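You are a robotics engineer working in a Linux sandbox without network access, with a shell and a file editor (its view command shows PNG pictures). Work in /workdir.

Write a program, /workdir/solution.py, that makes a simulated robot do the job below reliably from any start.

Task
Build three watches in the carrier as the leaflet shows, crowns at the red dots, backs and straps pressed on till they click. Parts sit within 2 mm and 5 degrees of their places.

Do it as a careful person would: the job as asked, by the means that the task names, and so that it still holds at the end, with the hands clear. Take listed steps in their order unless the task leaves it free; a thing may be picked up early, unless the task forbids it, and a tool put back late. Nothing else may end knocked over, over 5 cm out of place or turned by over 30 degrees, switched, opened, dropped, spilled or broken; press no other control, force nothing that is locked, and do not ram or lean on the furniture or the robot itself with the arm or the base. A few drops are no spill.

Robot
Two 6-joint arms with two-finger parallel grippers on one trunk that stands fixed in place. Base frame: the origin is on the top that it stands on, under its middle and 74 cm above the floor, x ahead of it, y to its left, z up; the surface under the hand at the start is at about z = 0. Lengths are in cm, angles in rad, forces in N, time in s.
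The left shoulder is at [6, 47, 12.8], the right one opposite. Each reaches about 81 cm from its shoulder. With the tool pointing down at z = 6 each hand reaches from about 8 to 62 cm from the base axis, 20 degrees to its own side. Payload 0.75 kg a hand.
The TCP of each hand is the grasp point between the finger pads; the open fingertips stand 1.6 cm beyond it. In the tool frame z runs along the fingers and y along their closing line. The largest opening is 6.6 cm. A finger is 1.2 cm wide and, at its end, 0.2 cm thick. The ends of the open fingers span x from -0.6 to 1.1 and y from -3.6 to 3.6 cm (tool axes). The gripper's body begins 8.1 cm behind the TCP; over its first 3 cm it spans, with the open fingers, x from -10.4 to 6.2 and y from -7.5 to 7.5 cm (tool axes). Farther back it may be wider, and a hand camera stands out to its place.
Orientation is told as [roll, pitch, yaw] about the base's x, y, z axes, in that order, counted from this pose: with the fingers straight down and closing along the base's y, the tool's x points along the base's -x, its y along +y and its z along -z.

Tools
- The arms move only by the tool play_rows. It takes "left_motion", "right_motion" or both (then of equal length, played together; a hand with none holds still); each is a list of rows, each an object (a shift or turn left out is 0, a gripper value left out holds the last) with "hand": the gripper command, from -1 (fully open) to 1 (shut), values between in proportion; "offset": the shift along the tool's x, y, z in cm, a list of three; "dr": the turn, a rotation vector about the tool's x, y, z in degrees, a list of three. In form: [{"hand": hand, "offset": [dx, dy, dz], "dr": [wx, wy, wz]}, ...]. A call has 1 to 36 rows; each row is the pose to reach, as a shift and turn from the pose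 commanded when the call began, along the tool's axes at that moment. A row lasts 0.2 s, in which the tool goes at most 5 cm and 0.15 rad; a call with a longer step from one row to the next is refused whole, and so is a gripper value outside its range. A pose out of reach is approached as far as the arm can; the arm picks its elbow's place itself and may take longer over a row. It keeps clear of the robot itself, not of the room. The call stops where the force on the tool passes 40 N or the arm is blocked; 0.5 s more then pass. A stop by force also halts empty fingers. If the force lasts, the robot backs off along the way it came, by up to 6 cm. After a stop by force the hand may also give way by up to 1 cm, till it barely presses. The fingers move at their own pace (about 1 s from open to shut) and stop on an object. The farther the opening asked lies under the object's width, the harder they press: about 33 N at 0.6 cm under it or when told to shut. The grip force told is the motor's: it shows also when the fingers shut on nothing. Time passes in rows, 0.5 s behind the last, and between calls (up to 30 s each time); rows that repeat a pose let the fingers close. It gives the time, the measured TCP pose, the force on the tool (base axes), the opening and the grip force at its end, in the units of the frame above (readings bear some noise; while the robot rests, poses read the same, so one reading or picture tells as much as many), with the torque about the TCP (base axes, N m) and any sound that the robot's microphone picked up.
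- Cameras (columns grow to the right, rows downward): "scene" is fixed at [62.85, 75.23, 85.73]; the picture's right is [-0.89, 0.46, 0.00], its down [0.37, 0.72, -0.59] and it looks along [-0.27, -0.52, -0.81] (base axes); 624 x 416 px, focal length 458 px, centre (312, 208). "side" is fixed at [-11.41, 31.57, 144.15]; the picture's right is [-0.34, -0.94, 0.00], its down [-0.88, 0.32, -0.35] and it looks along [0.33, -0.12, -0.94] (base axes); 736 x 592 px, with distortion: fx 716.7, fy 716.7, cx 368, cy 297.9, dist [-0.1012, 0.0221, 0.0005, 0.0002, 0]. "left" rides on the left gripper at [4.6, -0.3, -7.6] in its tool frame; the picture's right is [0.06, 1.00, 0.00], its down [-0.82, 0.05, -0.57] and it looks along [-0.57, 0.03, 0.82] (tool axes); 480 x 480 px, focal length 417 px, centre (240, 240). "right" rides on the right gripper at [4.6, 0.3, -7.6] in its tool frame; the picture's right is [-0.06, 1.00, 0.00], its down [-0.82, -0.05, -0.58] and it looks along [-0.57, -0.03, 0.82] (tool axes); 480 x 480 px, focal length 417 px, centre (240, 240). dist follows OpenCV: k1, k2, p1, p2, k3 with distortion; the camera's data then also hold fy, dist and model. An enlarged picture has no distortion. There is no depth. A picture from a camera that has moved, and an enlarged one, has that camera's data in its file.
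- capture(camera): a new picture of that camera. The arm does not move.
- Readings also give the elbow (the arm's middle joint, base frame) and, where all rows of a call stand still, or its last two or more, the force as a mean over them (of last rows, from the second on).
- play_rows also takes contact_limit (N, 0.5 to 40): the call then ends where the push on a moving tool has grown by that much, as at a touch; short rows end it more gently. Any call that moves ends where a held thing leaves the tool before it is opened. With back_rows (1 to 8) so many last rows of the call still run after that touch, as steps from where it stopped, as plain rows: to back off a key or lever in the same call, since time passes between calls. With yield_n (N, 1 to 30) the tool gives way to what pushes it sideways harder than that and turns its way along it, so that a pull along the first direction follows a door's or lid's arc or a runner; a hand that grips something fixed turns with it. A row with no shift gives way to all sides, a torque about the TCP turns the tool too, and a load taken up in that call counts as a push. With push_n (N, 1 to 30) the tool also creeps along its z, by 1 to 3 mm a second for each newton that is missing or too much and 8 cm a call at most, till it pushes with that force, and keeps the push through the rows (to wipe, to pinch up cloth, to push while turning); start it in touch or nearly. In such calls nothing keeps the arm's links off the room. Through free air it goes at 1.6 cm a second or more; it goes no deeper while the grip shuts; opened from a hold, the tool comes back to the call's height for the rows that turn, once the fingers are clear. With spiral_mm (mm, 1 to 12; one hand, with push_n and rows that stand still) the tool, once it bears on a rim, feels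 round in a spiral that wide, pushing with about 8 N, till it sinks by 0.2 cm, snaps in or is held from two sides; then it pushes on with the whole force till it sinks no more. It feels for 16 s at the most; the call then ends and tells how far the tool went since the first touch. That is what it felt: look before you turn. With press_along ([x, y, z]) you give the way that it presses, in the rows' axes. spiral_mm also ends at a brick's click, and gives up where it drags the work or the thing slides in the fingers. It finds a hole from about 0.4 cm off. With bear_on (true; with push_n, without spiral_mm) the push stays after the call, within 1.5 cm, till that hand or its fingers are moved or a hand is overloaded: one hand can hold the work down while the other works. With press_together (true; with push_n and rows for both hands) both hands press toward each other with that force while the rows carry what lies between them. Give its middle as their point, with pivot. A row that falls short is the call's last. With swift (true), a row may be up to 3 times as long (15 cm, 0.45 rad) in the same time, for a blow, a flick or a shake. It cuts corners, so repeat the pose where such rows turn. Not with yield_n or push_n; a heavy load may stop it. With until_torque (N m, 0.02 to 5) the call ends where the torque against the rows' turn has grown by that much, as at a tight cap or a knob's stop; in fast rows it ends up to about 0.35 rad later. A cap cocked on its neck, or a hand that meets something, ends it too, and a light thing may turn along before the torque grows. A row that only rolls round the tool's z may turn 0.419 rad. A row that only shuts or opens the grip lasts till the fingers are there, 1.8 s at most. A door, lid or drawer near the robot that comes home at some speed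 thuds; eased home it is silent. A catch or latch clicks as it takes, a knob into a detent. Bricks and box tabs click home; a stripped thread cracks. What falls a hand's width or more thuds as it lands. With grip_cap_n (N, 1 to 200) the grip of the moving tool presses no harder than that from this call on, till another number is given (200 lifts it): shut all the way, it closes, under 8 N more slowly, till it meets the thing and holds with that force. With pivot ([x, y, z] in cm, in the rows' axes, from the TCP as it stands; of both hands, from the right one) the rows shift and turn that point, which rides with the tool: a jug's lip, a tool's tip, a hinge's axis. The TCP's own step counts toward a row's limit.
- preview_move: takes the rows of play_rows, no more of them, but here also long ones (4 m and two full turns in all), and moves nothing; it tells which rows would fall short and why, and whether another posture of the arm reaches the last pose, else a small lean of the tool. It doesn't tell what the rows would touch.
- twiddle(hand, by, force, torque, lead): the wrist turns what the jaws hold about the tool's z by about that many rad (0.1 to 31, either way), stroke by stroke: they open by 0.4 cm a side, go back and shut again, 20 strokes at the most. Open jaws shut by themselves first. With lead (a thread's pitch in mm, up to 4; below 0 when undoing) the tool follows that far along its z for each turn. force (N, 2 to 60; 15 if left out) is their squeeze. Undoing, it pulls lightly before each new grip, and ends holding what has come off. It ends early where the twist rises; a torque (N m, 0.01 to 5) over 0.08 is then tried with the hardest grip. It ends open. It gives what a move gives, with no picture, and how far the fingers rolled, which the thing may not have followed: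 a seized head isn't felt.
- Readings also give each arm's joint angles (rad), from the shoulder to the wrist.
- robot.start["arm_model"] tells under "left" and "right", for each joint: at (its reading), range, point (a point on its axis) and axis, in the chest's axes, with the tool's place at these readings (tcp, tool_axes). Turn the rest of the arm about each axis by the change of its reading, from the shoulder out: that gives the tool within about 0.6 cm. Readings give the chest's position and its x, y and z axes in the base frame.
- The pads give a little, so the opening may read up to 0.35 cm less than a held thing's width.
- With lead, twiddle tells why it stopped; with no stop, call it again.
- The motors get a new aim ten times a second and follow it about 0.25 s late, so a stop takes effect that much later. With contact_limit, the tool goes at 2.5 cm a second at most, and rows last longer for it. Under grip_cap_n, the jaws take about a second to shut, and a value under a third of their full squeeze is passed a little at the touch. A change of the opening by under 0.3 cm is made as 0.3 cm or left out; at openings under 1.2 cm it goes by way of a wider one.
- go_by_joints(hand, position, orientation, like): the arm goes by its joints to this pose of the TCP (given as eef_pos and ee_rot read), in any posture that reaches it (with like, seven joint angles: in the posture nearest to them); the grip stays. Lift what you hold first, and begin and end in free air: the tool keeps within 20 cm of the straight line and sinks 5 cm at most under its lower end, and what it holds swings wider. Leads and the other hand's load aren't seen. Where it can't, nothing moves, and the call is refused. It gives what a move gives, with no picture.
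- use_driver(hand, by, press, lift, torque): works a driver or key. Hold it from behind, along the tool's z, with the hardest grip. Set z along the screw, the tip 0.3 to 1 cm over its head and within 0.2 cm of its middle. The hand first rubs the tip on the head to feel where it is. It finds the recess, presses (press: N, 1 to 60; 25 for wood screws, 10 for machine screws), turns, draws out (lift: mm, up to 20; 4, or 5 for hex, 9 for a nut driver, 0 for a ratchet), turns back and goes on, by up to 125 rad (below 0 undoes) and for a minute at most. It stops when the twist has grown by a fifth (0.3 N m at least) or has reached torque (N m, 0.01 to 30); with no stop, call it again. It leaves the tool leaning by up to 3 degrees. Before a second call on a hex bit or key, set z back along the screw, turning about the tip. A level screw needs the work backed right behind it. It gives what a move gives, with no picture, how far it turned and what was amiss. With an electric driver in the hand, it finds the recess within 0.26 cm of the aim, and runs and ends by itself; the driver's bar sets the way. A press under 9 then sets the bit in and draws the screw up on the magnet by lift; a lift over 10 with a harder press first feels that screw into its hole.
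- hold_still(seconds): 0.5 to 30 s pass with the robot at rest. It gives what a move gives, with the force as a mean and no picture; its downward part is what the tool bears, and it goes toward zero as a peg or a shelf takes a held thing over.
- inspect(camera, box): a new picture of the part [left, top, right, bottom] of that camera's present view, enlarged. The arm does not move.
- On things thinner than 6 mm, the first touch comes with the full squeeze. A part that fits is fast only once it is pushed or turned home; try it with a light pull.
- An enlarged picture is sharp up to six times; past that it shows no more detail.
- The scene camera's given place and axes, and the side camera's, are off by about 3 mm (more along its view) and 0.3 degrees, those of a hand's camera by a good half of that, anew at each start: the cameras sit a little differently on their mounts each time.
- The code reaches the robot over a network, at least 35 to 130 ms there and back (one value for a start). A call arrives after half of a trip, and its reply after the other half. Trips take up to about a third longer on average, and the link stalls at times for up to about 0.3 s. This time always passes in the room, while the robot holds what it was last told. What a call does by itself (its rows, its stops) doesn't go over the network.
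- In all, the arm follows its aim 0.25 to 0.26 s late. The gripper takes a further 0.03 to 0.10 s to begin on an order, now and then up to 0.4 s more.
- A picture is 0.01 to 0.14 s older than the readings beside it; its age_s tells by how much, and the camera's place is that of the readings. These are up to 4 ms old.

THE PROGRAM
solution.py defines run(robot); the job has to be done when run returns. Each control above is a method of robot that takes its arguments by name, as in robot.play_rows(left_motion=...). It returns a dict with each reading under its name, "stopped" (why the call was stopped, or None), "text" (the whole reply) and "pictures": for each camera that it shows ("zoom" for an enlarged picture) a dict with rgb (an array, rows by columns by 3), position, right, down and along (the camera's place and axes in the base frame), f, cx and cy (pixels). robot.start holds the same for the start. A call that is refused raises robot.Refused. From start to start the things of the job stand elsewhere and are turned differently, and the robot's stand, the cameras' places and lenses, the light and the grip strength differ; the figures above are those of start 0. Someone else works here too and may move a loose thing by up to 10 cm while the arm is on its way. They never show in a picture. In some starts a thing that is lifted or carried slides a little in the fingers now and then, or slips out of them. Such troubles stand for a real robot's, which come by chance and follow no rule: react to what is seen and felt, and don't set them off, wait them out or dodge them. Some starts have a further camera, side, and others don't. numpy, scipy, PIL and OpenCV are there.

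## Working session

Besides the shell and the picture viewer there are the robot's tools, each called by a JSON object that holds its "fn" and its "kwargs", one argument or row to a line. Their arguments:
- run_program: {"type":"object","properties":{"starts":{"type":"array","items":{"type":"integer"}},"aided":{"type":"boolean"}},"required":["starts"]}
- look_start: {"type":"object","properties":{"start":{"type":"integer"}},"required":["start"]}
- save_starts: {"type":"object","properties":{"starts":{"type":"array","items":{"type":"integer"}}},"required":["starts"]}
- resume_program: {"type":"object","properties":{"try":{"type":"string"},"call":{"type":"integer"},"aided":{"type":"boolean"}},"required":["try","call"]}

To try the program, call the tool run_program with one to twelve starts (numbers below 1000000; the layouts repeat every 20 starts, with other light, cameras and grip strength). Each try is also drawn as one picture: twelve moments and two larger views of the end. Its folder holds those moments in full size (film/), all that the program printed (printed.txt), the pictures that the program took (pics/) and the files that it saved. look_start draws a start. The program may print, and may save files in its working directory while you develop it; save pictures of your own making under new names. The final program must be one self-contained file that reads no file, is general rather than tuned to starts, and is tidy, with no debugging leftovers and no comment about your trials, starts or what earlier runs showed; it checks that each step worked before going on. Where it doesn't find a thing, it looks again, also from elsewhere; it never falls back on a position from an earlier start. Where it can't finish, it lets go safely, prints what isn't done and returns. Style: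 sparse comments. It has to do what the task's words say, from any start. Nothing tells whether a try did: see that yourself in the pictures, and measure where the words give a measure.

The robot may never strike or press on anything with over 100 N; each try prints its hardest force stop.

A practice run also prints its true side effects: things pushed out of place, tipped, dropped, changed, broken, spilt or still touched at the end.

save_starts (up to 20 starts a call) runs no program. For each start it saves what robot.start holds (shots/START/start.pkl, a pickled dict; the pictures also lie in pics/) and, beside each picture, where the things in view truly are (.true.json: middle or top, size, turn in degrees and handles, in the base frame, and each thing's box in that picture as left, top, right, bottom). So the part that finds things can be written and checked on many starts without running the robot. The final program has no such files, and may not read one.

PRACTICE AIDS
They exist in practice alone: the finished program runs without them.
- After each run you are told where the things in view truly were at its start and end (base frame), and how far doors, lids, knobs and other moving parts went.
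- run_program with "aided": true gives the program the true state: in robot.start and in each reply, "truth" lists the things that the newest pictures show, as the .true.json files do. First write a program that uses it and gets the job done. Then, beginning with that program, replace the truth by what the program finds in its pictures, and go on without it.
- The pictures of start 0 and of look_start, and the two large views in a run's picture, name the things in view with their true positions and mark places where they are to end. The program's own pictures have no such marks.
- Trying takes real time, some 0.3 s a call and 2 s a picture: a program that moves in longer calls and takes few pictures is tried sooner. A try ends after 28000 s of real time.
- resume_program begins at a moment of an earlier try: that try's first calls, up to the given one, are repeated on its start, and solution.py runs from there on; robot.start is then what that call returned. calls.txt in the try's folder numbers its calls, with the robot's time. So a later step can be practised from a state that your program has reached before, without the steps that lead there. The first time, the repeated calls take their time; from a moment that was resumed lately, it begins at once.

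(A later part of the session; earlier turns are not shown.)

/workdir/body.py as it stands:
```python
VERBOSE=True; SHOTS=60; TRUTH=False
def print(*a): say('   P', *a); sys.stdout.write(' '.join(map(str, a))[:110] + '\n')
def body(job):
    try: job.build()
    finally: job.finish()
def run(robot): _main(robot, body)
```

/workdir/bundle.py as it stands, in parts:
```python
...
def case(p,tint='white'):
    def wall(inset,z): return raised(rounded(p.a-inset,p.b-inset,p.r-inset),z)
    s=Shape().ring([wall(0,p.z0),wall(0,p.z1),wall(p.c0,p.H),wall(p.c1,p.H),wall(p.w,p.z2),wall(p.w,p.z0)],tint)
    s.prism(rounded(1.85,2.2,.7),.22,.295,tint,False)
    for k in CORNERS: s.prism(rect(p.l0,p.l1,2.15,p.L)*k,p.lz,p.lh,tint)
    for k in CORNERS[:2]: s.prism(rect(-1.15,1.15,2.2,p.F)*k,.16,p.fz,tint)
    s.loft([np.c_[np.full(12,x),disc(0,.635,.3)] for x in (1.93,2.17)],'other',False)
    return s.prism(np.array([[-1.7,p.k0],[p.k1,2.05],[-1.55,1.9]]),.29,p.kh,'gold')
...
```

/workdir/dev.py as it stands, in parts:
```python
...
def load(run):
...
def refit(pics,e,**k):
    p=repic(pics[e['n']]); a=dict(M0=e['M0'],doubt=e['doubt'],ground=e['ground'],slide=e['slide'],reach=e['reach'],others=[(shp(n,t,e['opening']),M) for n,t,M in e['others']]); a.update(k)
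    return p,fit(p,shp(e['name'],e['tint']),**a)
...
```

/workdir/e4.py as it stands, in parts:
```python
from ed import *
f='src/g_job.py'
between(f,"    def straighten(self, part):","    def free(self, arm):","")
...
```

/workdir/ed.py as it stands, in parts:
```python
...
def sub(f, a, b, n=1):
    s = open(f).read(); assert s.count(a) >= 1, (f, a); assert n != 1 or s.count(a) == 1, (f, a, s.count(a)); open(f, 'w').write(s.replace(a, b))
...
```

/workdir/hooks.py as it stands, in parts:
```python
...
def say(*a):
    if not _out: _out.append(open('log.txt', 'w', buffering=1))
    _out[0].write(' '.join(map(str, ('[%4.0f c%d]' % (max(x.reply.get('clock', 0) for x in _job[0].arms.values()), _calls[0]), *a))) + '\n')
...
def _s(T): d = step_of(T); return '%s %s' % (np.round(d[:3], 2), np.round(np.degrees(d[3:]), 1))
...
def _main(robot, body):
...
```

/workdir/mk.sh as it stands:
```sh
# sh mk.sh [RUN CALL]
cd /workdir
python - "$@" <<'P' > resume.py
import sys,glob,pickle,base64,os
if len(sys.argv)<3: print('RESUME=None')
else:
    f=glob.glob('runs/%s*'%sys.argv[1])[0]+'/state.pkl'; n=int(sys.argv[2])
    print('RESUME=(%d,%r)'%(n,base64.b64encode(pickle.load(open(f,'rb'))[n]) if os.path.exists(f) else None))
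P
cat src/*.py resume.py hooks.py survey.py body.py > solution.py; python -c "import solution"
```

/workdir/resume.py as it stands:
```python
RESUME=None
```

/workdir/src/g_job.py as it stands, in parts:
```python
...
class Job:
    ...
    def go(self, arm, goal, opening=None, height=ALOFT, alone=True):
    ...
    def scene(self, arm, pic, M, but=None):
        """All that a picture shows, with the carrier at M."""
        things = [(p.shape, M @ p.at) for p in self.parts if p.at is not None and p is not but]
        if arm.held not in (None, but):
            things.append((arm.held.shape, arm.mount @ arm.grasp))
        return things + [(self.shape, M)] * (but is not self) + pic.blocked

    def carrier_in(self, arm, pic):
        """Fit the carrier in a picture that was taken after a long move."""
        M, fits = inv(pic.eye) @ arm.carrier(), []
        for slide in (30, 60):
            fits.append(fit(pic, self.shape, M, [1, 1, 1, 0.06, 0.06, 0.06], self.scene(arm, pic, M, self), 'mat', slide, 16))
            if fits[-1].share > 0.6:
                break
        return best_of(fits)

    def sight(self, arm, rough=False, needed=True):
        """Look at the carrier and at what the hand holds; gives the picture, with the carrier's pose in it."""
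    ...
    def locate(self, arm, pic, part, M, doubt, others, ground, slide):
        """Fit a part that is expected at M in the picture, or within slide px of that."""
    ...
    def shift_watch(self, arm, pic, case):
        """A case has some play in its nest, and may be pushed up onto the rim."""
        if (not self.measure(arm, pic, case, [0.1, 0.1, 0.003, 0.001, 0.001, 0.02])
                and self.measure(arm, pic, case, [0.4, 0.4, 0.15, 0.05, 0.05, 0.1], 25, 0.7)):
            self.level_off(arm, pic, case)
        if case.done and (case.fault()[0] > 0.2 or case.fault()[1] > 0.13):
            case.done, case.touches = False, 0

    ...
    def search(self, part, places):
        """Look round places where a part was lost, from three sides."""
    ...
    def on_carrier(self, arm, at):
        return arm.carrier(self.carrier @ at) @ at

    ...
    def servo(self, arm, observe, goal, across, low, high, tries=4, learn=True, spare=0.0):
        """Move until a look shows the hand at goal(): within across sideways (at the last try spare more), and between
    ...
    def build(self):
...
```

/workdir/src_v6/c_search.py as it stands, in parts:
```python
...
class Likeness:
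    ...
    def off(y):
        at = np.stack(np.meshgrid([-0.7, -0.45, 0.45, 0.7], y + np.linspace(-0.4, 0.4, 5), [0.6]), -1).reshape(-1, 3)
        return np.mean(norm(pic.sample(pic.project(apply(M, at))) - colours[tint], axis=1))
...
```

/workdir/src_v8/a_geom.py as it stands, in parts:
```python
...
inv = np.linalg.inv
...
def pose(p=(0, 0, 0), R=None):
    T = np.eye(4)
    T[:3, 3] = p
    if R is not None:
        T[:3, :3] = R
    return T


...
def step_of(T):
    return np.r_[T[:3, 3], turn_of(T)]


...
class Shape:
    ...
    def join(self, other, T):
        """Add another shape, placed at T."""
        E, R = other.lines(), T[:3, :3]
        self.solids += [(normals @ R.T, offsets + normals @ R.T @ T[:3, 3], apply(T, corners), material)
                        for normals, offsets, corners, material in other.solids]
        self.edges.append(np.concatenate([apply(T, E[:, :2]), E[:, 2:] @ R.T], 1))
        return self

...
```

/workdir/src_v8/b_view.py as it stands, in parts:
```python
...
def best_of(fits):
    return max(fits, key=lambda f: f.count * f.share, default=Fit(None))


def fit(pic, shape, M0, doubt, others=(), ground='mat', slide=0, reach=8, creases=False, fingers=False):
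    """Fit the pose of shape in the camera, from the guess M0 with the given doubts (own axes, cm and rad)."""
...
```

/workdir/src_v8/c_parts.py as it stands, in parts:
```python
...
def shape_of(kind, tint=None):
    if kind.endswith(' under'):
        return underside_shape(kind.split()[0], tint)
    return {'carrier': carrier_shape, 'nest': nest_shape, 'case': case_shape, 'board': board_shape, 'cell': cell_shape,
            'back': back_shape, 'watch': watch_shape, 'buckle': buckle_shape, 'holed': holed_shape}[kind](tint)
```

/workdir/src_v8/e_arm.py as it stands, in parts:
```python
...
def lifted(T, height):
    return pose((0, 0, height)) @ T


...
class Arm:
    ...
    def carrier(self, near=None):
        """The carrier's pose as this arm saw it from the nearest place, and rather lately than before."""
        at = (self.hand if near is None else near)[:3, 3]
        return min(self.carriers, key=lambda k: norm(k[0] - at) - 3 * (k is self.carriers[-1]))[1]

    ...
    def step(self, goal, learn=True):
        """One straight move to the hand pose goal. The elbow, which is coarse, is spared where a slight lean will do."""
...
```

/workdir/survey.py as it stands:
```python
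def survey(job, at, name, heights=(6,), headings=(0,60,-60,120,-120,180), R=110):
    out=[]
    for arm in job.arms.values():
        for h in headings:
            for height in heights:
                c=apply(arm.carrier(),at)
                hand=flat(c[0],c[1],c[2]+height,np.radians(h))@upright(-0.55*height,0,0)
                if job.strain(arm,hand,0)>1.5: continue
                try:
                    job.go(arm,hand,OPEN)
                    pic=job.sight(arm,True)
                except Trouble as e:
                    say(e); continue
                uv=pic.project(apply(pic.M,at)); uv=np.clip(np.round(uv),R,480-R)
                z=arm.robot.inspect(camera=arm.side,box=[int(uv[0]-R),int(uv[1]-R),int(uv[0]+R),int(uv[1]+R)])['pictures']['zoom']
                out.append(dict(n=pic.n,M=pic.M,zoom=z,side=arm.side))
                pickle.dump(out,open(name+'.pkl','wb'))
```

```bash
cd /workdir && cat > q2.py <<'E'
from dev import *
import re
for run in sorted(glob.glob('runs/05[014]_*')):
    log=open(run+'/log.txt').read()
    if not re.search(r'carrier share 0\.[0-5]',log): continue
    pics,L=load(run[5:]); seen=0
    for e in L:
        if e['name']=='carrier' and e['slide']==60 and e['share']<0.6:
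            seen+=1
            if seen>3: break
            out=[]; t=time.process_time()
            for d in ((0.8,0),(-0.8,0),(0,0.8),(0,-0.8)):
                p,f=refit(pics,e,M0=e['M0']@pose((*d,0)),slide=15)
                out.append('%.2f/%d %s'%(f.share,f.count*f.share,np.round(step_of(inv(e['M0'])@f.M)[:2],1)))
            print(run[5:],e['n'],'%.2f'%e['share'],' | '.join(out),'%.1fs'%(time.process_time()-t))
E
python q2.py; grep -n "def best_of" -A5 src/*.py; grep -n "class Fit" -A8 src/b_view.py;  grep -n "def result" -A12 src/b_view.py
```

```text
050_start100 94 0.59 0.59/70 [-0.1  0.1] | 0.59/72 [-0.1  0.1] | 0.59/70 [-0.1  0.1] | 0.59/71 [-0.1  0.1] 0.6s
050_start100 204 0.52 0.59/89 [0.1 0.1] | 0.50/66 [0.1 0.1] | 0.50/66 [0.1 0.1] | 0.59/86 [0.2 0. ] 0.6s
050_start101 44 0.56 0.56/94 [0. 0.] | 0.58/101 [0. 0.] | 0.56/94 [0. 0.] | 0.56/92 [0. 0.] 0.4s
050_start101 334 0.00 0.00/0 [ 0.8 -0. ] | 0.00/0 [-0.8 -0. ] | 0.00/0 [0.  0.8] | 0.00/0 [ 0.  -0.8] 0.1s
050_start101 337 0.00 0.00/0 [0.8 0. ] | 0.00/0 [-0.8  0. ] | 0.00/0 [-0.   0.8] | 0.00/0 [ 0.  -0.8] 0.0s
050_start102 34 0.00 0.00/0 [ 0.8 -0. ] | 0.00/0 [-0.8 -0. ] | 0.00/0 [-0.   0.8] | 0.00/0 [-0.  -0.8] 0.0s
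050_start102 36 0.00 0.00/0 [0.8 0. ] | 0.00/0 [-0.8  0. ] | 0.00/0 [-0.   0.8] | 0.00/0 [-0.  -0.8] 0.0s
050_start102 37 0.00 0.00/0 [0.8 0. ] | 0.00/0 [-0.8  0. ] | 0.00/0 [-0.   0.8] | 0.00/0 [-0.  -0.8] 0.0s
050_start103 47 0.00 0.00/0 [ 0.8 -0. ] | 0.00/0 [-0.8  0. ] | 0.00/0 [0.  0.8] | 0.00/0 [ 0.  -0.8] 0.0s
050_start103 49 0.00 0.00/0 [0.8 0. ] | 0.00/0 [-0.8  0. ] | 0.00/0 [0.  0.8] | 0.00/0 [ 0.  -0.8] 0.0s
050_start103 54 0.00 0.00/0 [0.8 0. ] | 0.00/0 [-0.8  0. ] | 0.00/0 [0.  0.8] | 0.00/0 [ 0.  -0.8] 0.0s
050_start104 471 0.59 0.60/126 [-0.5  0.2] | 0.58/123 [-0.5  0.2] | 0.59/124 [-0.5  0.2] | 0.66/156 [-0.5  0.1] 1.1s
050_start104 479 0.52 0.53/114 [-0.5  0.2] | 0.52/106 [-0.5  0.2] | 0.52/107 [-0.5  0.2] | 0.69/188 [-0.5  0. ] 1.2s
050_start104 489 0.53 0.19/6 [-0.1  0.4] | 0.53/81 [-0.6 -0.7] | 0.26/15 [-0.6  0.3] | 0.53/81 [-0.6 -0.7] 1.2s
050_start105 20 0.00 0.00/0 [0.8 0. ] | 0.00/0 [-0.8  0. ] | 0.00/0 [0.  0.8] | 0.00/0 [ 0.  -0.8] 0.0s
050_start105 22 0.00 0.00/0 [ 0.8 -0. ] | 0.00/0 [-0.8 -0. ] | 0.00/0 [0.  0.8] | 0.00/0 [ 0.  -0.8] 0.0s
050_start106 16 0.00 0.00/0 [0.8 0. ] | 0.00/0 [-0.8  0. ] | 0.00/0 [-0.   0.8] | 0.00/0 [ 0.  -0.8] 0.0s
050_start106 20 0.00 0.00/0 [0.8 0. ] | 0.00/0 [-0.8  0. ] | 0.00/0 [-0.   0.8] | 0.00/0 [ 0.  -0.8] 0.0s
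050_start106 21 0.00 0.00/0 [0.8 0. ] | 0.00/0 [-0.8  0. ] | 0.00/0 [-0.   0.8] | 0.00/0 [ 0.  -0.8] 0.0s
050_start107 29 0.00 0.00/0 [0.8 0. ] | 0.00/0 [-0.8 -0. ] | 0.00/0 [-0.   0.8] | 0.00/0 [-0.  -0.8] 0.0s
050_start107 104 0.54 0.55/61 [-0.2  0.1] | 0.54/59 [-0.2  0.1] | 0.55/62 [-0.2  0.1] | 0.54/59 [-0.2  0.1] 0.6s
050_start107 177 0.43 0.57/59 [ 0.3 -0.2] | 0.46/44 [-0.  -0.1] | 0.43/38 [ 0.  -0.2] | 0.43/38 [ 0.  -0.2] 0.6s
050_start108 13 0.59 0.41/35 [ 0.2 -0.4] | 0.59/84 [-0.3 -0.2] | 0.35/23 [-0.3  0.2] | 0.59/84 [-0.3 -0.2] 0.3s
050_start109 7 0.00 0.00/0 [0.8 0. ] | 0.00/0 [-0.8  0. ] | 0.00/0 [-0.   0.8] | 0.00/0 [ 0.  -0.8] 0.0s
050_start109 9 0.00 0.00/0 [0.8 0. ] | 0.00/0 [-0.8  0. ] | 0.00/0 [0.  0.8] | 0.00/0 [ 0.  -0.8] 0.0s
050_start109 192 0.57 0.63/91 [ 0.2 -0.1] | 0.57/88 [-0.1 -0. ] | 0.57/88 [-0.1 -0. ] | 0.58/89 [-0.1 -0. ] 0.7s
051_start110 210 0.57 0.58/71 [ 0.2 -0.1] | 0.57/81 [-0.1 -0.1] | 0.56/80 [-0.1 -0.1] | 0.57/82 [-0.1 -0.1] 0.6s
051_start110 214 0.57 0.57/103 [-0.3 -0. ] | 0.57/103 [-0.3 -0. ] | 0.57/102 [-0.3 -0. ] | 0.57/103 [-0.3 -0. ] 0.6s
051_start112 43 0.00 0.00/0 [ 0.8 -0. ] | 0.00/0 [-0.8  0. ] | 0.00/0 [0.  0.8] | 0.00/0 [ 0.  -0.8] 0.0s
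051_start112 44 0.00 0.00/0 [ 0.8 -0. ] | 0.00/0 [-0.8 -0. ] | 0.00/0 [-0.   0.8] | 0.00/0 [-0.  -0.8] 0.0s
051_start113 243 0.58 0.08/0 [ 0.8 -0.1] | 1.00/17 [-1.2 -0.3] | 0.49/6 [-0.8  0.8] | 1.00/17 [-0.9 -1. ] 0.2s
051_start113 262 0.35 0.67/6 [ 0.8 -0.2] | 0.28/1 [-0.7 -0.3] | 0.00/0 [0.  0.8] | 0.79/8 [ 0.  -0.5] 0.2s
051_start114 167 0.60 0.60/78 [0.4 0.3] | 0.60/79 [0.4 0.3] | 0.60/78 [0.4 0.3] | 0.25/12 [ 0.4 -0.8] 0.4s
051_start115 7 0.00 0.00/0 [0.8 0. ] | 0.00/0 [-0.8 -0. ] | 0.00/0 [0.  0.8] | 0.00/0 [ 0.  -0.8] 0.0s
051_start115 8 0.00 0.00/0 [0.8 0. ] | 0.00/0 [-0.8  0. ] | 0.00/0 [-0.   0.8] | 0.00/0 [-0.  -0.8] 0.0s
051_start115 32 0.50 0.18/4 [0.8 0. ] | 0.83/61 [-1.4 -0.7] | 0.20/5 [0.5 0.8] | 0.19/5 [ 0.5 -0.8] 0.3s
051_start116 203 0.53 0.61/77 [ 0.2 -0. ] | 0.53/66 [-0.  0.] | 0.53/66 [-0.  0.] | 0.52/65 [ 0. -0.] 0.6s
051_start116 338 0.51 0.53/30 [-0.1 -0.1] | 0.51/28 [-0.1 -0.1] | 0.22/5 [-0.1  0.5] | 0.49/29 [-0.  -0.2] 1.1s
051_start116 355 0.49 0.26/7 [ 0.8 -0.1] | 0.21/3 [-0.5 -0.1] | 0.20/2 [0.5 1. ] | 0.25/5 [ 0.4 -0.4] 1.0s
051_start118 107 0.55 0.55/85 [0.  0.1] | 0.55/86 [0.  0.1] | 0.55/85 [0.  0.1] | 0.55/86 [0.  0.1] 0.6s
051_start119 42 0.00 0.00/0 [0.8 0. ] | 0.00/0 [-0.8  0. ] | 0.00/0 [0.  0.8] | 0.00/0 [ 0.  -0.8] 0.0s
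051_start119 43 0.00 0.00/0 [ 0.8 -0. ] | 0.00/0 [-0.8  0. ] | 0.00/0 [-0.   0.8] | 0.00/0 [ 0.  -0.8] 0.0s
051_start119 44 0.00 0.00/0 [ 0.8 -0. ] | 0.00/0 [-0.8  0. ] | 0.00/0 [0.  0.8] | 0.00/0 [ 0.  -0.8] 0.0s
054_start120 188 0.51 0.58/66 [ 0.2 -0. ] | 0.51/57 [0. 0.] | 0.51/57 [0. 0.] | 0.51/57 [0. 0.] 0.7s
054_start123 24 0.00 0.00/0 [0.8 0. ] | 0.00/0 [-0.8 -0. ] | 0.00/0 [0.  0.8] | 0.00/0 [ 0.  -0.8] 0.0s
054_start123 25 0.00 0.00/0 [ 0.8 -0. ] | 0.00/0 [-0.8  0. ] | 0.00/0 [-0.   0.8] | 0.00/0 [-0.  -0.8] 0.0s
054_start123 26 0.00 0.00/0 [ 0.8 -0. ] | 0.00/0 [-0.8 -0. ] | 0.00/0 [0.  0.8] | 0.00/0 [-0.  -0.8] 0.0s
054_start125 120 0.00 0.00/0 [ 0.8 -0. ] | 0.00/0 [-0.8  0. ] | 0.00/0 [0.  0.8] | 0.00/0 [ 0.  -0.8] 0.0s
054_start125 121 0.00 0.00/0 [0.8 0. ] | 0.00/0 [-0.8 -0. ] | 0.00/0 [-0.   0.8] | 0.00/0 [-0.  -0.8] 0.0s
054_start125 122 0.00 0.00/0 [ 0.8 -0. ] | 0.00/0 [-0.8  0. ] | 0.00/0 [0.  0.8] | 0.00/0 [ 0.  -0.8] 0.0s
054_start126 17 0.27 0.89/106 [ 0.7 -0.2] | 0.12/2 [-0.5 -0.2] | 0.54/39 [0.7 0.4] | 0.89/106 [ 0.7 -0.2] 0.3s
054_start126 150 0.00 0.00/0 [0.8 0. ] | 0.00/0 [-0.8  0. ] | 0.00/0 [0.  0.8] | 0.00/0 [-0.  -0.8] 0.0s
054_start126 151 0.00 0.00/0 [0.8 0. ] | 0.00/0 [-0.8 -0. ] | 0.00/0 [-0.   0.8] | 0.00/0 [ 0.  -0.8] 0.0s
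054_start128 24 0.00 0.00/0 [0.8 0. ] | 0.00/0 [-0.8  0. ] | 0.00/0 [0.  0.8] | 0.00/0 [-0.  -0.8] 0.0s
054_start128 25 0.00 0.00/0 [ 0.8 -0. ] | 0.00/0 [-0.8 -0. ] | 0.00/0 [0.  0.8] | 0.00/0 [ 0.  -0.8] 0.0s
054_start128 26 0.00 0.00/0 [0.8 0. ] | 0.00/0 [-0.8  0. ] | 0.00/0 [0.  0.8] | 0.00/0 [ 0.  -0.8] 0.0s
054_start129 210 0.59 0.58/72 [ 0.  -0.1] | 0.58/73 [ 0.  -0.1] | 0.58/73 [ 0.  -0.1] | 0.58/73 [ 0.  -0.1] 0.5s
054_start129 325 0.60 0.20/6 [1.5 0.1] | 0.10/0 [-1.4  0.4] | 0.62/28 [-0.2  0.5] | 0.58/31 [-0.5 -0.1] 0.6s
src/b_view.py:191:def best_of(fits):
src/b_view.py-192-    return max(fits, key=lambda f: f.count * f.share, default=Fit(None))
src/b_view.py-193-
src/b_view.py-194-
src/b_view.py-195-def fit(pic, shape, M0, doubt, others=(), ground='mat', slide=0, reach=8, creases=False, fingers=False):
src/b_view.py-196-    """Fit the pose of shape in the camera, from the guess M0 with the given doubts (own axes, cm and rad)."""
183:class Fit:
184-    """A pose, with the share and the number of the marks that the picture bears out."""
185-    error = 9.0  # DEBUG
186-
187-    def __init__(self, M, share=0.0, count=0):
188-        self.M, self.share, self.count = M, share, count
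189-
190-
191-def best_of(fits):
157:    def result(self, M):
158-        self.good = (np.abs(self.miss) < 1.5) & (self.clarity > 2)
159-        sure = ~self.crease
160-        f = Fit(M, np.average(self.good[sure], weights=self.weight[sure]) if sure.any() else 0.0, int(self.good.sum()))
161-        f.marks, f.good, f.error = self, self.good, float(np.sqrt((self.miss[self.good] ** 2).mean())) if self.good.any() else 9.0  # DEBUG
162-        return f
163-
164-    def slide(self, pic, M, reach):
165-        """The shift in the picture, up to reach px, at which the marks match best, and that match."""
166-        pick = np.arange(0, len(self.X), len(self.X) // 250 + 1)
167-        uv = pic.project(apply(M, self.X))
168-        best, score = np.zeros(2), 0.0
169-        while True:
```

```bash
cd /workdir && cat > e5.py <<'E'
from ed import *
f='src/g_job.py'
sub(f,"""        for slide in (30, 60):
            fits.append(fit(pic, self.shape, M, [1, 1, 1, 0.06, 0.06, 0.06], self.scene(arm, pic, M, self), 'mat', slide, 16))
            if fits[-1].share > 0.6:
                break
""","""        for x, y, slide in ((0, 0, 30), (0, 0, 60), (0.8, 0, 15), (-0.8, 0, 15), (0, 0.8, 15), (0, -0.8, 15)):
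            start = M @ pose((x, y, 0))
            fits.append(fit(pic, self.shape, start, [1, 1, 1, 0.06, 0.06, 0.06], self.scene(arm, pic, start, self), 'mat',
                            slide, 16))
            if best_of(fits).share > 0.6:
                break
""")
E
python e5.py; cat > body_tid.py <<'E'
VERBOSE=False; SHOTS=60; TRUTH=False
def print(*a): say('   P', *a)
_realput = Job.put
class Stop(BaseException): pass
def _tput(self, arm, spot):
    if spot is not None: return _realput(self, arm, spot)
    part = arm.held; case = part.watch[0]; off = [0, 0]
    def goal(h, out=None):
        out = np.sign(part.middle[1]) * (np.interp(h, [0.2, 0.8], [0.02, 0.19]) + off[1])
        return self.on_carrier(arm, lifted(part.seat @ pose((off[0], out, 0)), h) @ inv(arm.grasp))
    def observe(rough=False): return self.sight(arm, rough, False)
    def report(tag):
        pic = observe(); keep = case.at
        f = self.locate(arm, pic, case, pic.M @ case.at, [0.3, 0.3, 0.2, 0.1, 0.1, 0.05], self.scene(arm, pic, pic.M, case)[:0] + [(part.shape, arm.mount @ arm.grasp)] + pic.blocked, 'plate', 12)
        say(tag, 'p%d' % _n[0], 'strap', _s(inv(case.seat @ part.kind.seat) @ inv(arm.carrier()) @ arm.hand @ arm.grasp), 'watch %.2f' % f.share, _s(inv(case.seat) @ inv(pic.M) @ f.M), dict(self.sounds))
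        return f.share
    self.go(arm, goal(2.0)); observe(True); case.shape = shape_of('watch', case.tint)
    for k, (dx, dy, h) in enumerate(TRIALS):
        off[:] = dx, dy
        self.servo(arm, observe, lambda: goal(0.88), 0.08, -0.2, 0.25)
        for hh in h:
            arm.step(goal(hh), False); report('T%d %s %.2f' % (k, off, hh))
        arm.step(goal(1.0), False)
        if report('   up') < 0.4 or self.sounds: break
        self.shift_watch(arm, observe(), case)
    raise Stop
Job.put = _tput
TRIALS = [(dx, dy, (0.2,)) for dx in (0, -0.1, 0.1, -0.15, 0.15, -0.2, 0.2) for dy in (0, -0.06, 0.06, -0.12)]
def body(job):
    try: job.build()
    except Stop: pass
def run(robot): _main(robot, body)
E
cp body_tid.py body.py; sh mk.sh 054_start127 651
```

```text
(no output)
```

{"fn": "resume_program", "kwargs": {
  "try": "054_start127",
  "call": 651,
  "aided": true
}}

```text
start 127: the program ran to its end; ended at 1218 s after 308 calls; force stops 0; side effects: wt buckle white is still touched; picture: runs/055_start127/film.png
truly, at the start (base frame, cm): black watch case middle [9.7, 30.1, 0.5], turned -82.0 degrees; framed main board middle [39.5, 51.6, 1.5], turned -90.0 degrees; silver watch cell middle [31.9, 51.6, 1.5], turned -90.0 degrees; white watch case middle [19.8, 38.5, 0.5], turned -42.0 degrees; framed main board middle [39.5, 44.1, 1.5], turned -90.0 degrees; silver watch cell middle [31.9, 44.1, 1.5], turned -90.0 degrees; pink watch case middle [56.1, 32.2, 0.5], turned -54.0 degrees; framed main board middle [39.5, 36.6, 1.5], turned -90.0 degrees; silver watch cell middle [31.9, 36.6, 1.5], turned -90.0 degrees; black back cover middle [21.3, -27.1, 1.6], turned -95.0 degrees; black buckle strap middle [33.5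, -27.6, 1.4], turned -95.0 degrees; black holed strap middle [34.5, -32.3, 1.3], turned -95.0 degrees; white back cover middle [22.6, -12.2, 1.6], turned -95.0 degrees; white buckle strap middle [35.2, -9.3, 1.4], turned -95.0 degrees; white holed strap middle [36.1, -14.0, 1.3], turned -95.0 degrees; pink back cover middle [22.0, -19.7, 1.6], turned -95.0 degrees
truly, at the end (base frame, cm): black watch case middle [25.0, 17.9, 1.9], turned -90.0 degrees; framed main board middle [25.0, 2.0, 1.9], turned -89.0 degrees; silver watch cell middle [24.7, 2.0, 2.0], turned -89.0 degrees; white watch case middle [25.0, 9.8, 1.9], turned -90.0 degrees; framed main board middle [25.1, 9.9, 1.9], turned -90.0 degrees; silver watch cell middle [24.6, 18.0, 2.0], turned -90.0 degrees; pink watch case middle [25.0, 1.9, 1.9], turned -90.0 degrees; framed main board middle [25.0, 18.0, 1.9], turned -90.0 degrees; silver watch cell middle [24.8, 9.9, 2.0], turned -91.0 degrees; black back cover middle [25.0, 18.1, 2.6], turned -90.0 degrees; black buckle strap middle [18.1, 18.0, 2.2], turned -90.0 degrees; black holed strap middle [34.5, -32.3, 1.3], turned -95.0 degrees; white back cover middle [25.0, 10.0, 2.6], turned -90.0 degrees; white buckle strap middle [18.3, 9.7, 3.4], turned -90.0 degrees; white holed strap middle [36.1, -14.0, 1.3], turned -95.0 degrees; pink back cover middle [25.0, 2.0, 2.6], turned -90.0 degrees
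```

```bash
cd /workdir && grep -E "\] T[0-9]" runs/055_start127/log.txt | sed -E 's/ +/ /g; s/^\[[^]]*\] //' | cut -c1-150
```

```text
T0 [0, 0] 0.20 p21 strap [-0.01 0.03 0.12] [ 0.1 0.1 -0.1] watch 1.00 [-0.04 -0.02 -0.01] [-0.6 -0. -0.2] {}
T1 [0, -0.06] 0.20 p26 strap [0.08 0.01 0.16] [ 0.2 0.1 -0.1] watch 0.97 [ 0.04 -0.01 -0.01] [-0.6 -0.1 -0.1] {}
T2 [0, 0.06] 0.20 p31 strap [ 0.09 -0.01 0.24] [ 0.3 -0. -0.1] watch 0.97 [ 0.04 -0.01 0.02] [-0. 0.3 -0.1] {}
T3 [0, -0.12] 0.20 p35 strap [0.06 0.13 0.26] [0.1 0.3 0.1] watch 0.99 [0.05 0.07 0. ] [-0.6 -0.1 0.1] {}
T4 [-0.1, 0] 0.20 p39 strap [ 0.15 -0.06 0.26] [0.8 0.2 0.2] watch 0.98 [0.01 0.06 0.04] [0.9 0.3 0.9] {}
T5 [-0.1, -0.06] 0.20 p44 strap [0.11 0.08 0.33] [ 0.6 -0.2 0.2] watch 1.00 [-0.01 0.05 -0.01] [-0.5 0. 1. ] {}
T6 [-0.1, 0.06] 0.20 p48 strap [-0. -0.12 0.3 ] [0.1 0. 0.8] watch 0.98 [-0.01 0.02 0.01] [-0.6 -0. 1.1] {}
T7 [-0.1, -0.12] 0.20 p54 strap [0.1 0.18 0.13] [-0.1 -0.2 1.3] watch 0.98 [ 0.05 0.07 -0. ] [-0.4 -0. 0.2] {}
T8 [0.1, 0] 0.20 p58 strap [0.15 0.12 0.34] [ 0.1 -0.2 1.5] watch 0.98 [-0. 0.04 0.02] [-0.7 1.1 1.8] {}
T9 [0.1, -0.06] 0.20 p62 strap [0.11 0.15 0.22] [-0. 0.1 0.2] watch 1.00 [0.03 0.04 0.02] [-0.5 0.3 0.2] {}
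T10 [0.1, 0.06] 0.20 p66 strap [ 0.15 -0.06 0.25] [0.5 0. 2. ] watch 1.00 [-0. 0.01 0.01] [-0.5 0.1 1.7] {}
T11 [0.1, -0.12] 0.20 p70 strap [0.22 0.06 0.3 ] [ 0.6 -0. 1.6] watch 1.00 [-0.01 0.05 0.03] [0.9 0.5 1.8] {}
T12 [-0.15, 0] 0.20 p74 strap [-0.14 -0.15 0.32] [ 0.7 -0. 0.8] watch 1.00 [-0.06 -0.05 0.06] [ 0.2 -0. -0.3] {}
T13 [-0.15, -0.06] 0.20 p78 strap [-0.09 -0.1 0.24] [ 0.6 0.1 -0.4] watch 0.99 [-0.04 -0.01 -0.02] [-0.4 0.1 -0.5] {}
T14 [-0.15, 0.06] 0.20 p82 strap [-0.04 -0.14 0.22] [ 0.2 0.1 -0.1] watch 0.97 [-0.03 0. -0.02] [-0.5 0.1 -0.9] {}
T15 [-0.15, -0.12] 0.20 p86 strap [-0.12 0.03 0.19] [ 0.6 -0.1 -0.9] watch 0.99 [-0.02 -0.02 0.01] [-0.2 -0.5 -1.5] {}
T16 [0.15, 0] 0.20 p90 strap [0.33 0. 0.39] [ 1. -0.4 -1. ] watch 0.99 [-0. -0.01 0.07] [ 1.3 0.1 -1.2] {}
T17 [0.15, -0.06] 0.20 p94 strap [0.24 0.12 0.44] [ 0.4 -0.3 -0.8] watch 0.98 [0.01 0.04 0.01] [ 0.4 0. -0.8] {}
T18 [0.15, 0.06] 0.20 p98 strap [ 0.09 -0.01 0.17] [ 0.2 -0.3 -0.3] watch 1.00 [ 0.03 0.01 -0.06] [ 0.3 -0.1 0.2] {}
T19 [0.15, -0.12] 0.20 p102 strap [ 0.24 -0.01 0.12] [0.7 0.4 0.5] watch 1.00 [-0. 0.03 0.07] [1.8 1.3 2. ] {}
T20 [-0.2, 0] 0.20 p108 strap [-0.06 -0.16 0.29] [ 0.9 -0.4 0.7] watch 1.00 [-0. 0.01 0.07] [ 1.4 -0.1 0.4] {}
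T21 [-0.2, -0.06] 0.20 p113 strap [-0.19 -0.01 0.25] [ 1. -0.3 -0.3] watch 0.98 [-0.01 0.03 0.01] [ 0.8 -0.2 -1.6] {}
T22 [-0.2, 0.06] 0.20 p117 strap [-0.14 -0.06 0.24] [ 0.5 -0.2 -0.7] watch 0.99 [ 0.01 -0.03 0.03] [-1.4 -0.7 -1.6] {}
T23 [-0.2, -0.12] 0.20 p122 strap [-0.22 0.04 0.3 ] [ 0.7 0. -1.5] watch 0.97 [0.08 0.14 0.18] [ 4.2 -0.3 -0.7] {}
T24 [0.2, 0] 0.20 p126 strap [0.2 0.01 0.44] [ 0.5 0.2 -0.8] watch 0.98 [ 0. 0.06 -0.01] [-0.3 0.2 0.3] {}
T25 [0.2, -0.06] 0.20 p131 strap [0.18 0.03 0.21] [ 0.8 0. -0.1] watch 0.96 [ 0. 0.05 -0.01] [ 0.3 -0.1 0. ] {}
T26 [0.2, 0.06] 0.20 p135 strap [ 0.02 -0.01 0.18] [ 0.6 0. -0. ] watch 0.96 [ 0.01 0.14 -0.09] [ 2.3 0.1 -0.1] {}
T27 [0.2, -0.12] 0.20 p139 strap [ 0.41 -0.03 0.22] [ 0.4 -0.3 -0. ] watch 0.96 [ 0.03 0.14 -0.09] [2.6 0.2 0. ] {}
```

```bash
cd /workdir && python - <<'E'
s=open('body_tid.py').read()
i=s.index('TRIALS = ['); j=s.index('\n',i)
s=s[:i]+"_r = np.random.default_rng(1); TRIALS = [(round(_r.uniform(-0.16, 0.16), 2), round(_r.uniform(-0.1, 0.15), 2), (_r.uniform(-0.12, 0.2),)) for _ in range(70)]"+s[j:]
s=s.replace("if report('   up') < 0.4 or self.sounds: break","if report('   up') < 0.4 or self.sounds['snap']: break")
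open('body_tid.py','w').write(s)
E
cp body_tid.py body.py; sh mk.sh 054_start127 651
```

```text
(no output)
```

{"fn": "resume_program", "kwargs": {
  "try": "054_start127",
  "call": 651,
  "aided": true
}}

```text
start 127: the program ran to its end; ended at 1671 s after 801 calls; force stops 0; side effects: wt buckle white is still touched; picture: runs/056_start127/film.png
truly, at the start (base frame, cm): black watch case middle [9.7, 30.1, 0.5], turned -82.0 degrees; framed main board middle [39.5, 51.6, 1.5], turned -90.0 degrees; silver watch cell middle [31.9, 51.6, 1.5], turned -90.0 degrees; white watch case middle [19.8, 38.5, 0.5], turned -42.0 degrees; framed main board middle [39.5, 44.1, 1.5], turned -90.0 degrees; silver watch cell middle [31.9, 44.1, 1.5], turned -90.0 degrees; pink watch case middle [56.1, 32.2, 0.5], turned -54.0 degrees; framed main board middle [39.5, 36.6, 1.5], turned -90.0 degrees; silver watch cell middle [31.9, 36.6, 1.5], turned -90.0 degrees; black back cover middle [21.3, -27.1, 1.6], turned -95.0 degrees; black buckle strap middle [33.5, -27.6, 1.4], turned -95.0 degrees; black holed strap middle [34.5, -32.3, 1.3], turned -95.0 degrees; white back cover middle [22.6, -12.2, 1.6], turned -95.0 degrees; white buckle strap middle [35.2, -9.3, 1.4], turned -95.0 degrees; white holed strap middle [36.1, -14.0, 1.3], turned -95.0 degrees; pink back cover middle [22.0, -19.7, 1.6], turned -95.0 degrees
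truly, at the end (base frame, cm): black watch case middle [25.0, 17.9, 1.9], turned -90.0 degrees; white watch case middle [25.0, 9.8, 1.9], turned -90.0 degrees; pink watch case middle [25.0, 1.9, 1.9], turned -90.0 degrees; black back cover middle [25.0, 18.1, 2.6], turned -90.0 degrees; black buckle strap middle [18.1, 18.0, 2.2], turned -90.0 degrees; black holed strap middle [34.5, -32.3, 1.3], turned -95.0 degrees; white back cover middle [25.0, 10.0, 2.6], turned -90.0 degrees; white buckle strap middle [17.7, 9.8, 3.4], turned -90.0 degrees; white holed strap middle [36.1, -14.0, 1.3], turned -95.0 degrees; pink back cover middle [25.0, 2.0, 2.6], turned -90.0 degrees; pink buckle strap middle [18.1, 2.0, 2.2], turned -90.0 degrees; pink holed strap middle [35.3, -23.2, 1.3], turned -95.0 degrees; strap rest middle [30.4, -20.4, 0.7], turned -95.0 degrees; leaflet middle [56.5, 4.7, 13.3], turned -91.0 degrees; board rest middle [35.7, 44.1, 0.7], turned -90.0 degrees
```

```bash
cd /workdir && grep -E "\] T[0-9]" runs/056_start127/log.txt | sed -E 's/ +/ /g; s/^\[[^]]*\] //' | cut -c1-150 | awk '{print}' | tail -45; tail -3 runs/056_start127/log.txt | cut -c1-200
```

```text
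T25 [-0.15, 0.07] 0.17 p133 strap [0.02 0.04 0.41] [ 0.6 -0.4 1.3] watch 0.99 [-0.04 0.02 -0.03] [-0.4 -0. 1.7] {}
T26 [0.1, 0.12] 0.09 p140 strap [ 0.06 -0.06 0.08] [0.4 0. 2. ] watch 0.98 [ 0.05 -0.05 0.03] [-0.5 -0.3 0.7] {}
T27 [-0.08, 0.09] -0.05 p144 strap [ 0.1 -0.03 0.04] [ 0. -0.1 0.9] watch 0.98 [ 0.04 -0.06 -0.01] [-0.9 0.1 0.9] {}
T28 [0.11, -0.08] 0.14 p149 strap [0.34 0.03 0.49] [ 0.2 -0.4 0.4] watch 0.98 [0.03 0. 0.02] [-0.4 0.1 0.9] {}
T29 [-0.11, -0.01] -0.02 p154 strap [-0.04 -0.12 0.2 ] [ 1. -0.2 0.4] watch 0.99 [ 0.04 -0.04 0.04] [-1.1 -0.3 0.4] {}
T30 [0.06, -0.06] 0.01 p158 strap [ 0.14 -0.03 0.07] [0.4 0.1 0.2] watch 0.96 [ 0.05 -0.03 0.02] [-0.5 0.1 1.2] {}
T31 [-0.16, -0.03] 0.01 p162 strap [-0.06 -0.1 0.11] [ 0.9 -0.1 0.8] watch 0.94 [-0.13 -0.05 0.17] [3. 3.8 1.2] {}
T32 [-0.13, 0.06] 0.00 p166 strap [ 0.05 -0.03 0.15] [ 0.6 -0.2 0.8] watch 0.91 [ 0.02 -0.05 -0. ] [-0.4 -0.5 0.6] {}
T33 [0.07, 0.06] 0.02 p171 strap [-0. -0.48 -0.06] [-0.3 0.4 -0.1] watch 0.89 [-0.01 -0.06 0.04] [ 0.2 -0.2 0.1] {}
T34 [0.12, 0.06] 0.14 p175 strap [ 0.18 -0.03 0.27] [0.9 0.1 0.5] watch 0.94 [ 0.07 -0.01 0.18] [-1.1 -1.2 1.7] {}
T35 [-0.05, 0.04] -0.06 p179 strap [0.14 0.04 0.17] [ 0.1 -0.2 0.7] watch 0.94 [ 0.07 -0.01 0.08] [-2.4 -1.1 0.9] {}
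T36 [0.16, -0.04] -0.04 p184 strap [0.24 0.14 0.22] [ 0.9 -0. 0.8] watch 0.94 [0.02 0.11 0.06] [ 2.8 -1.9 0.4] {}
T37 [-0.14, -0.04] 0.12 p189 strap [-0.12 -0.07 0.26] [0. 0. 0.6] watch 0.84 [-0.01 -0.02 -0.05] [-3.6 -1.3 0.1] {}
T38 [0.06, -0.07] 0.00 p193 strap [0.09 0.06 0.07] [ 0. 0.1 -0. ] watch 0.95 [ 0.09 0.02 -0.03] [-2.4 -3.7 0.7] {}
T39 [-0.03, 0.07] 0.03 p197 strap [-0.09 -0.1 0.11] [0.1 0.1 0. ] watch 0.81 [-0.08 -0.04 0.1 ] [ 3.1 -0.1 0.5] {}
T40 [0.03, 0.11] 0.11 p201 strap [ 0.04 -0.24 0.1 ] [-0.1 0.1 0.6] watch 0.93 [ 0.06 -0.1 -0.08] [-2.5 -3.4 0.2] {}
T41 [-0.04, 0.01] -0.00 p205 strap [ 0.11 -0.17 0.07] [-0.3 -0.2 0.9] watch 0.91 [ 0.09 -0.07 -0.15] [-2.7 -3.6 1. ] {}
T42 [-0.12, -0.05] -0.03 p209 strap [-0.08 0.01 -0.02] [ 0.2 -0.1 0.5] watch 0.85 [-0.05 -0.1 -0.17] [-2.4 -1.5 0.3] {}
T43 [-0.06, -0.02] 0.06 p213 strap [-0.12 0. 0. ] [ 0.2 -0.1 0.6] watch 0.93 [-0.03 -0.08 -0.12] [-0.7 -4.5 -0.1] {}
T44 [0.15, 0.09] 0.13 p217 strap [ 0.1 -0.25 -0.09] [-0.8 0.5 0.5] watch 0.96 [ 0.09 0. -0.16] [-1.6 -3.7 0.7] {}
T45 [0.08, 0.05] 0.17 p223 strap [ 0.16 -0.13 0.13] [0.2 0. 1.7] watch 0.94 [ 0.07 -0.02 -0.15] [-0. -3.5 1.7] {}
T46 [0.06, 0.03] -0.10 p227 strap [ 0.13 -0.04 0.1 ] [ 0.8 -0.3 1.7] watch 0.94 [ 0.04 0. -0.08] [ 0.3 -3.8 2.3] {}
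T47 [-0.0, -0.05] -0.08 p231 strap [ 0.33 -0.1 0.46] [ 4.8 -0.6 0.8] watch 0.94 [-0.09 -0. -0.07] [3. 0.2 3. ] {}
T48 [0.0, 0.1] -0.03 p238 strap [ 0.3 -0.18 1.16] [0.3 0.1 0.8] watch 0.87 [ 0.06 0.01 -0.14] [-1. 0.4 0. ] {}
T49 [0.09, 0.03] -0.07 p242 strap [ 0.32 -0.21 0.88] [0.3 0.2 0.9] watch 0.88 [ 0.03 -0. -0.19] [-0.8 1. 0. ] {}
T50 [0.15, 0.0] -0.03 p246 strap [ 0.33 -0.22 0.73] [0.3 0.8 1.4] watch 0.96 [ 0.1 0.01 -0.26] [-0. -4.7 -0.1] {}
T51 [0.11, -0.07] 0.11 p251 strap [ 0.17 -0.13 0.62] [-0.1 0.6 0.8] watch 0.90 [ 0.1 -0.03 -0.3 ] [-1. -5.5 0.1] {}
T52 [-0.1, -0.0] -0.05 p256 strap [ 0.15 -0.14 0.64] [ 0.4 -0.2 0.7] watch 0.94 [ 0.07 -0.02 -0.29] [-0.8 -5.9 0.1] {}
T53 [0.11, -0.0] 0.19 p261 strap [ 0.26 -0.08 0.67] [0.5 0.3 1.2] watch 0.93 [ 0.1 -0.03 -0.33] [-1.1 -5. 0.1] {}
T54 [0.04, 0.07] 0.05 p265 strap [ 0.2 -0.31 0.82] [0.4 0. 1.7] watch 0.89 [-0.01 -0. -0.24] [-0.4 -0.1 0.1] {}
T55 [-0.06, -0.0] 0.18 p272 strap [ 0.24 -0.26 0.92] [0.6 0.6 2. ] watch 0.87 [ 0.03 0. -0.18] [-0.8 -0.6 0.1] {}
T56 [-0.1, 0.15] 0.12 p278 strap [ 0.27 -0.38 0.87] [0.5 0.6 1.9] watch 0.89 [-0.04 -0.02 -0.25] [-1.1 0.1 0.5] {}
T57 [-0.04, 0.06] 0.00 p284 strap [ 0.18 -0.1 0.85] [0.6 0.1 1.4] watch 0.82 [-0. -0. -0.24] [-0.5 -1.1 0. ] {}
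T58 [-0.04, 0.03] -0.11 p288 strap [ 0.17 -0.11 0.8 ] [0.4 0.3 1.8] watch 0.82 [ 0. -0.03 -0.23] [-1.6 -1. 0. ] {}
T59 [-0.0, 0.14] -0.03 p294 strap [ 0.3 -0.25 0.68] [0.4 0.9 0.9] watch 0.91 [ 0.13 -0. -0.26] [ 0. -5.6 -0. ] {}
T60 [0.08, 0.01] -0.05 p299 strap [ 0.23 -0.2 0.76] [0.2 0.1 1.1] watch 0.86 [-0.04 -0. -0.26] [-0.1 0.9 0.1] {}
T61 [0.13, -0.1] -0.02 p303 strap [0.32 0.02 0.67] [0.6 0.5 1.5] watch 0.86 [ 0.06 -0.1 -0.34] [-3.6 -4.5 0.3] {}
T62 [0.16, -0.03] 0.15 p307 strap [ 0.33 -0.23 0.65] [0.1 0.6 1.4] watch 0.87 [-0.11 -0.05 -0.34] [-1.6 2. 0.2] {}
T63 [0.03, 0.1] 0.08 p312 strap [ 0.29 -0.23 0.73] [0.5 0.4 1.5] watch 0.85 [-0.06 -0.02 -0.3 ] [-0.6 0.6 0.8] {}
T64 [-0.04, 0.09] -0.11 p316 strap [ 0.21 -0.35 0.81] [0.4 0.1 1.6] watch 0.89 [ 0. 0. -0.29] [-0.1 -0.7 -0.2] {}
T65 [-0.02, -0.01] 0.03 p320 strap [ 0.3 -0.09 1. ] [0.8 0.2 1.8] watch 0.87 [ 0.04 0.01 -0.17] [-0.7 -0.4 -0. ] {}
T66 [-0.12, -0.04] 0.06 p325 strap [ 0.37 -0.06 0.99] [0.8 0.7 1.6] watch 0.93 [ 0.09 0. -0.25] [-1.5 -3.8 0.5] {}
T67 [-0.04, 0.1] 0.07 p331 strap [ 0.34 -0.23 1.09] [0.6 0.5 1.4] watch 0.88 [ 0.04 0.02 -0.13] [-0.3 0.1 0. ] {}
T68 [0.12, 0.08] 0.07 p338 strap [ 0.44 -0.21 1.25] [0.7 0.3 1.3] watch 0.95 [ 0.12 0.02 -0.15] [-1.4 -3.3 0.4] {}
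T69 [-0.07, 0.1] -0.04 p345 strap [ 0.24 -0.27 0.94] [0.5 0.5 1. ] watch 0.91 [ 0.07 -0.03 -0.25] [-1.5 -5. 0.2] {}
[1669 c1449] T69 [-0.07, 0.1] -0.04 p345 strap [ 0.24 -0.27  0.94] [0.5 0.5 1. ] watch 0.91 [ 0.07 -0.03 -0.25] [-1.5 -5.   0.2] {}
[1671 c1451]    up p346 strap [ 0.06 -0.24  1.06] [-0.2  0.   0.3] watch 0.97 [-0.06  0.01 -0.16] [ 0.3 -0.1  0.8] {}
[1671 c1452]    P real 978.8513216972351
```

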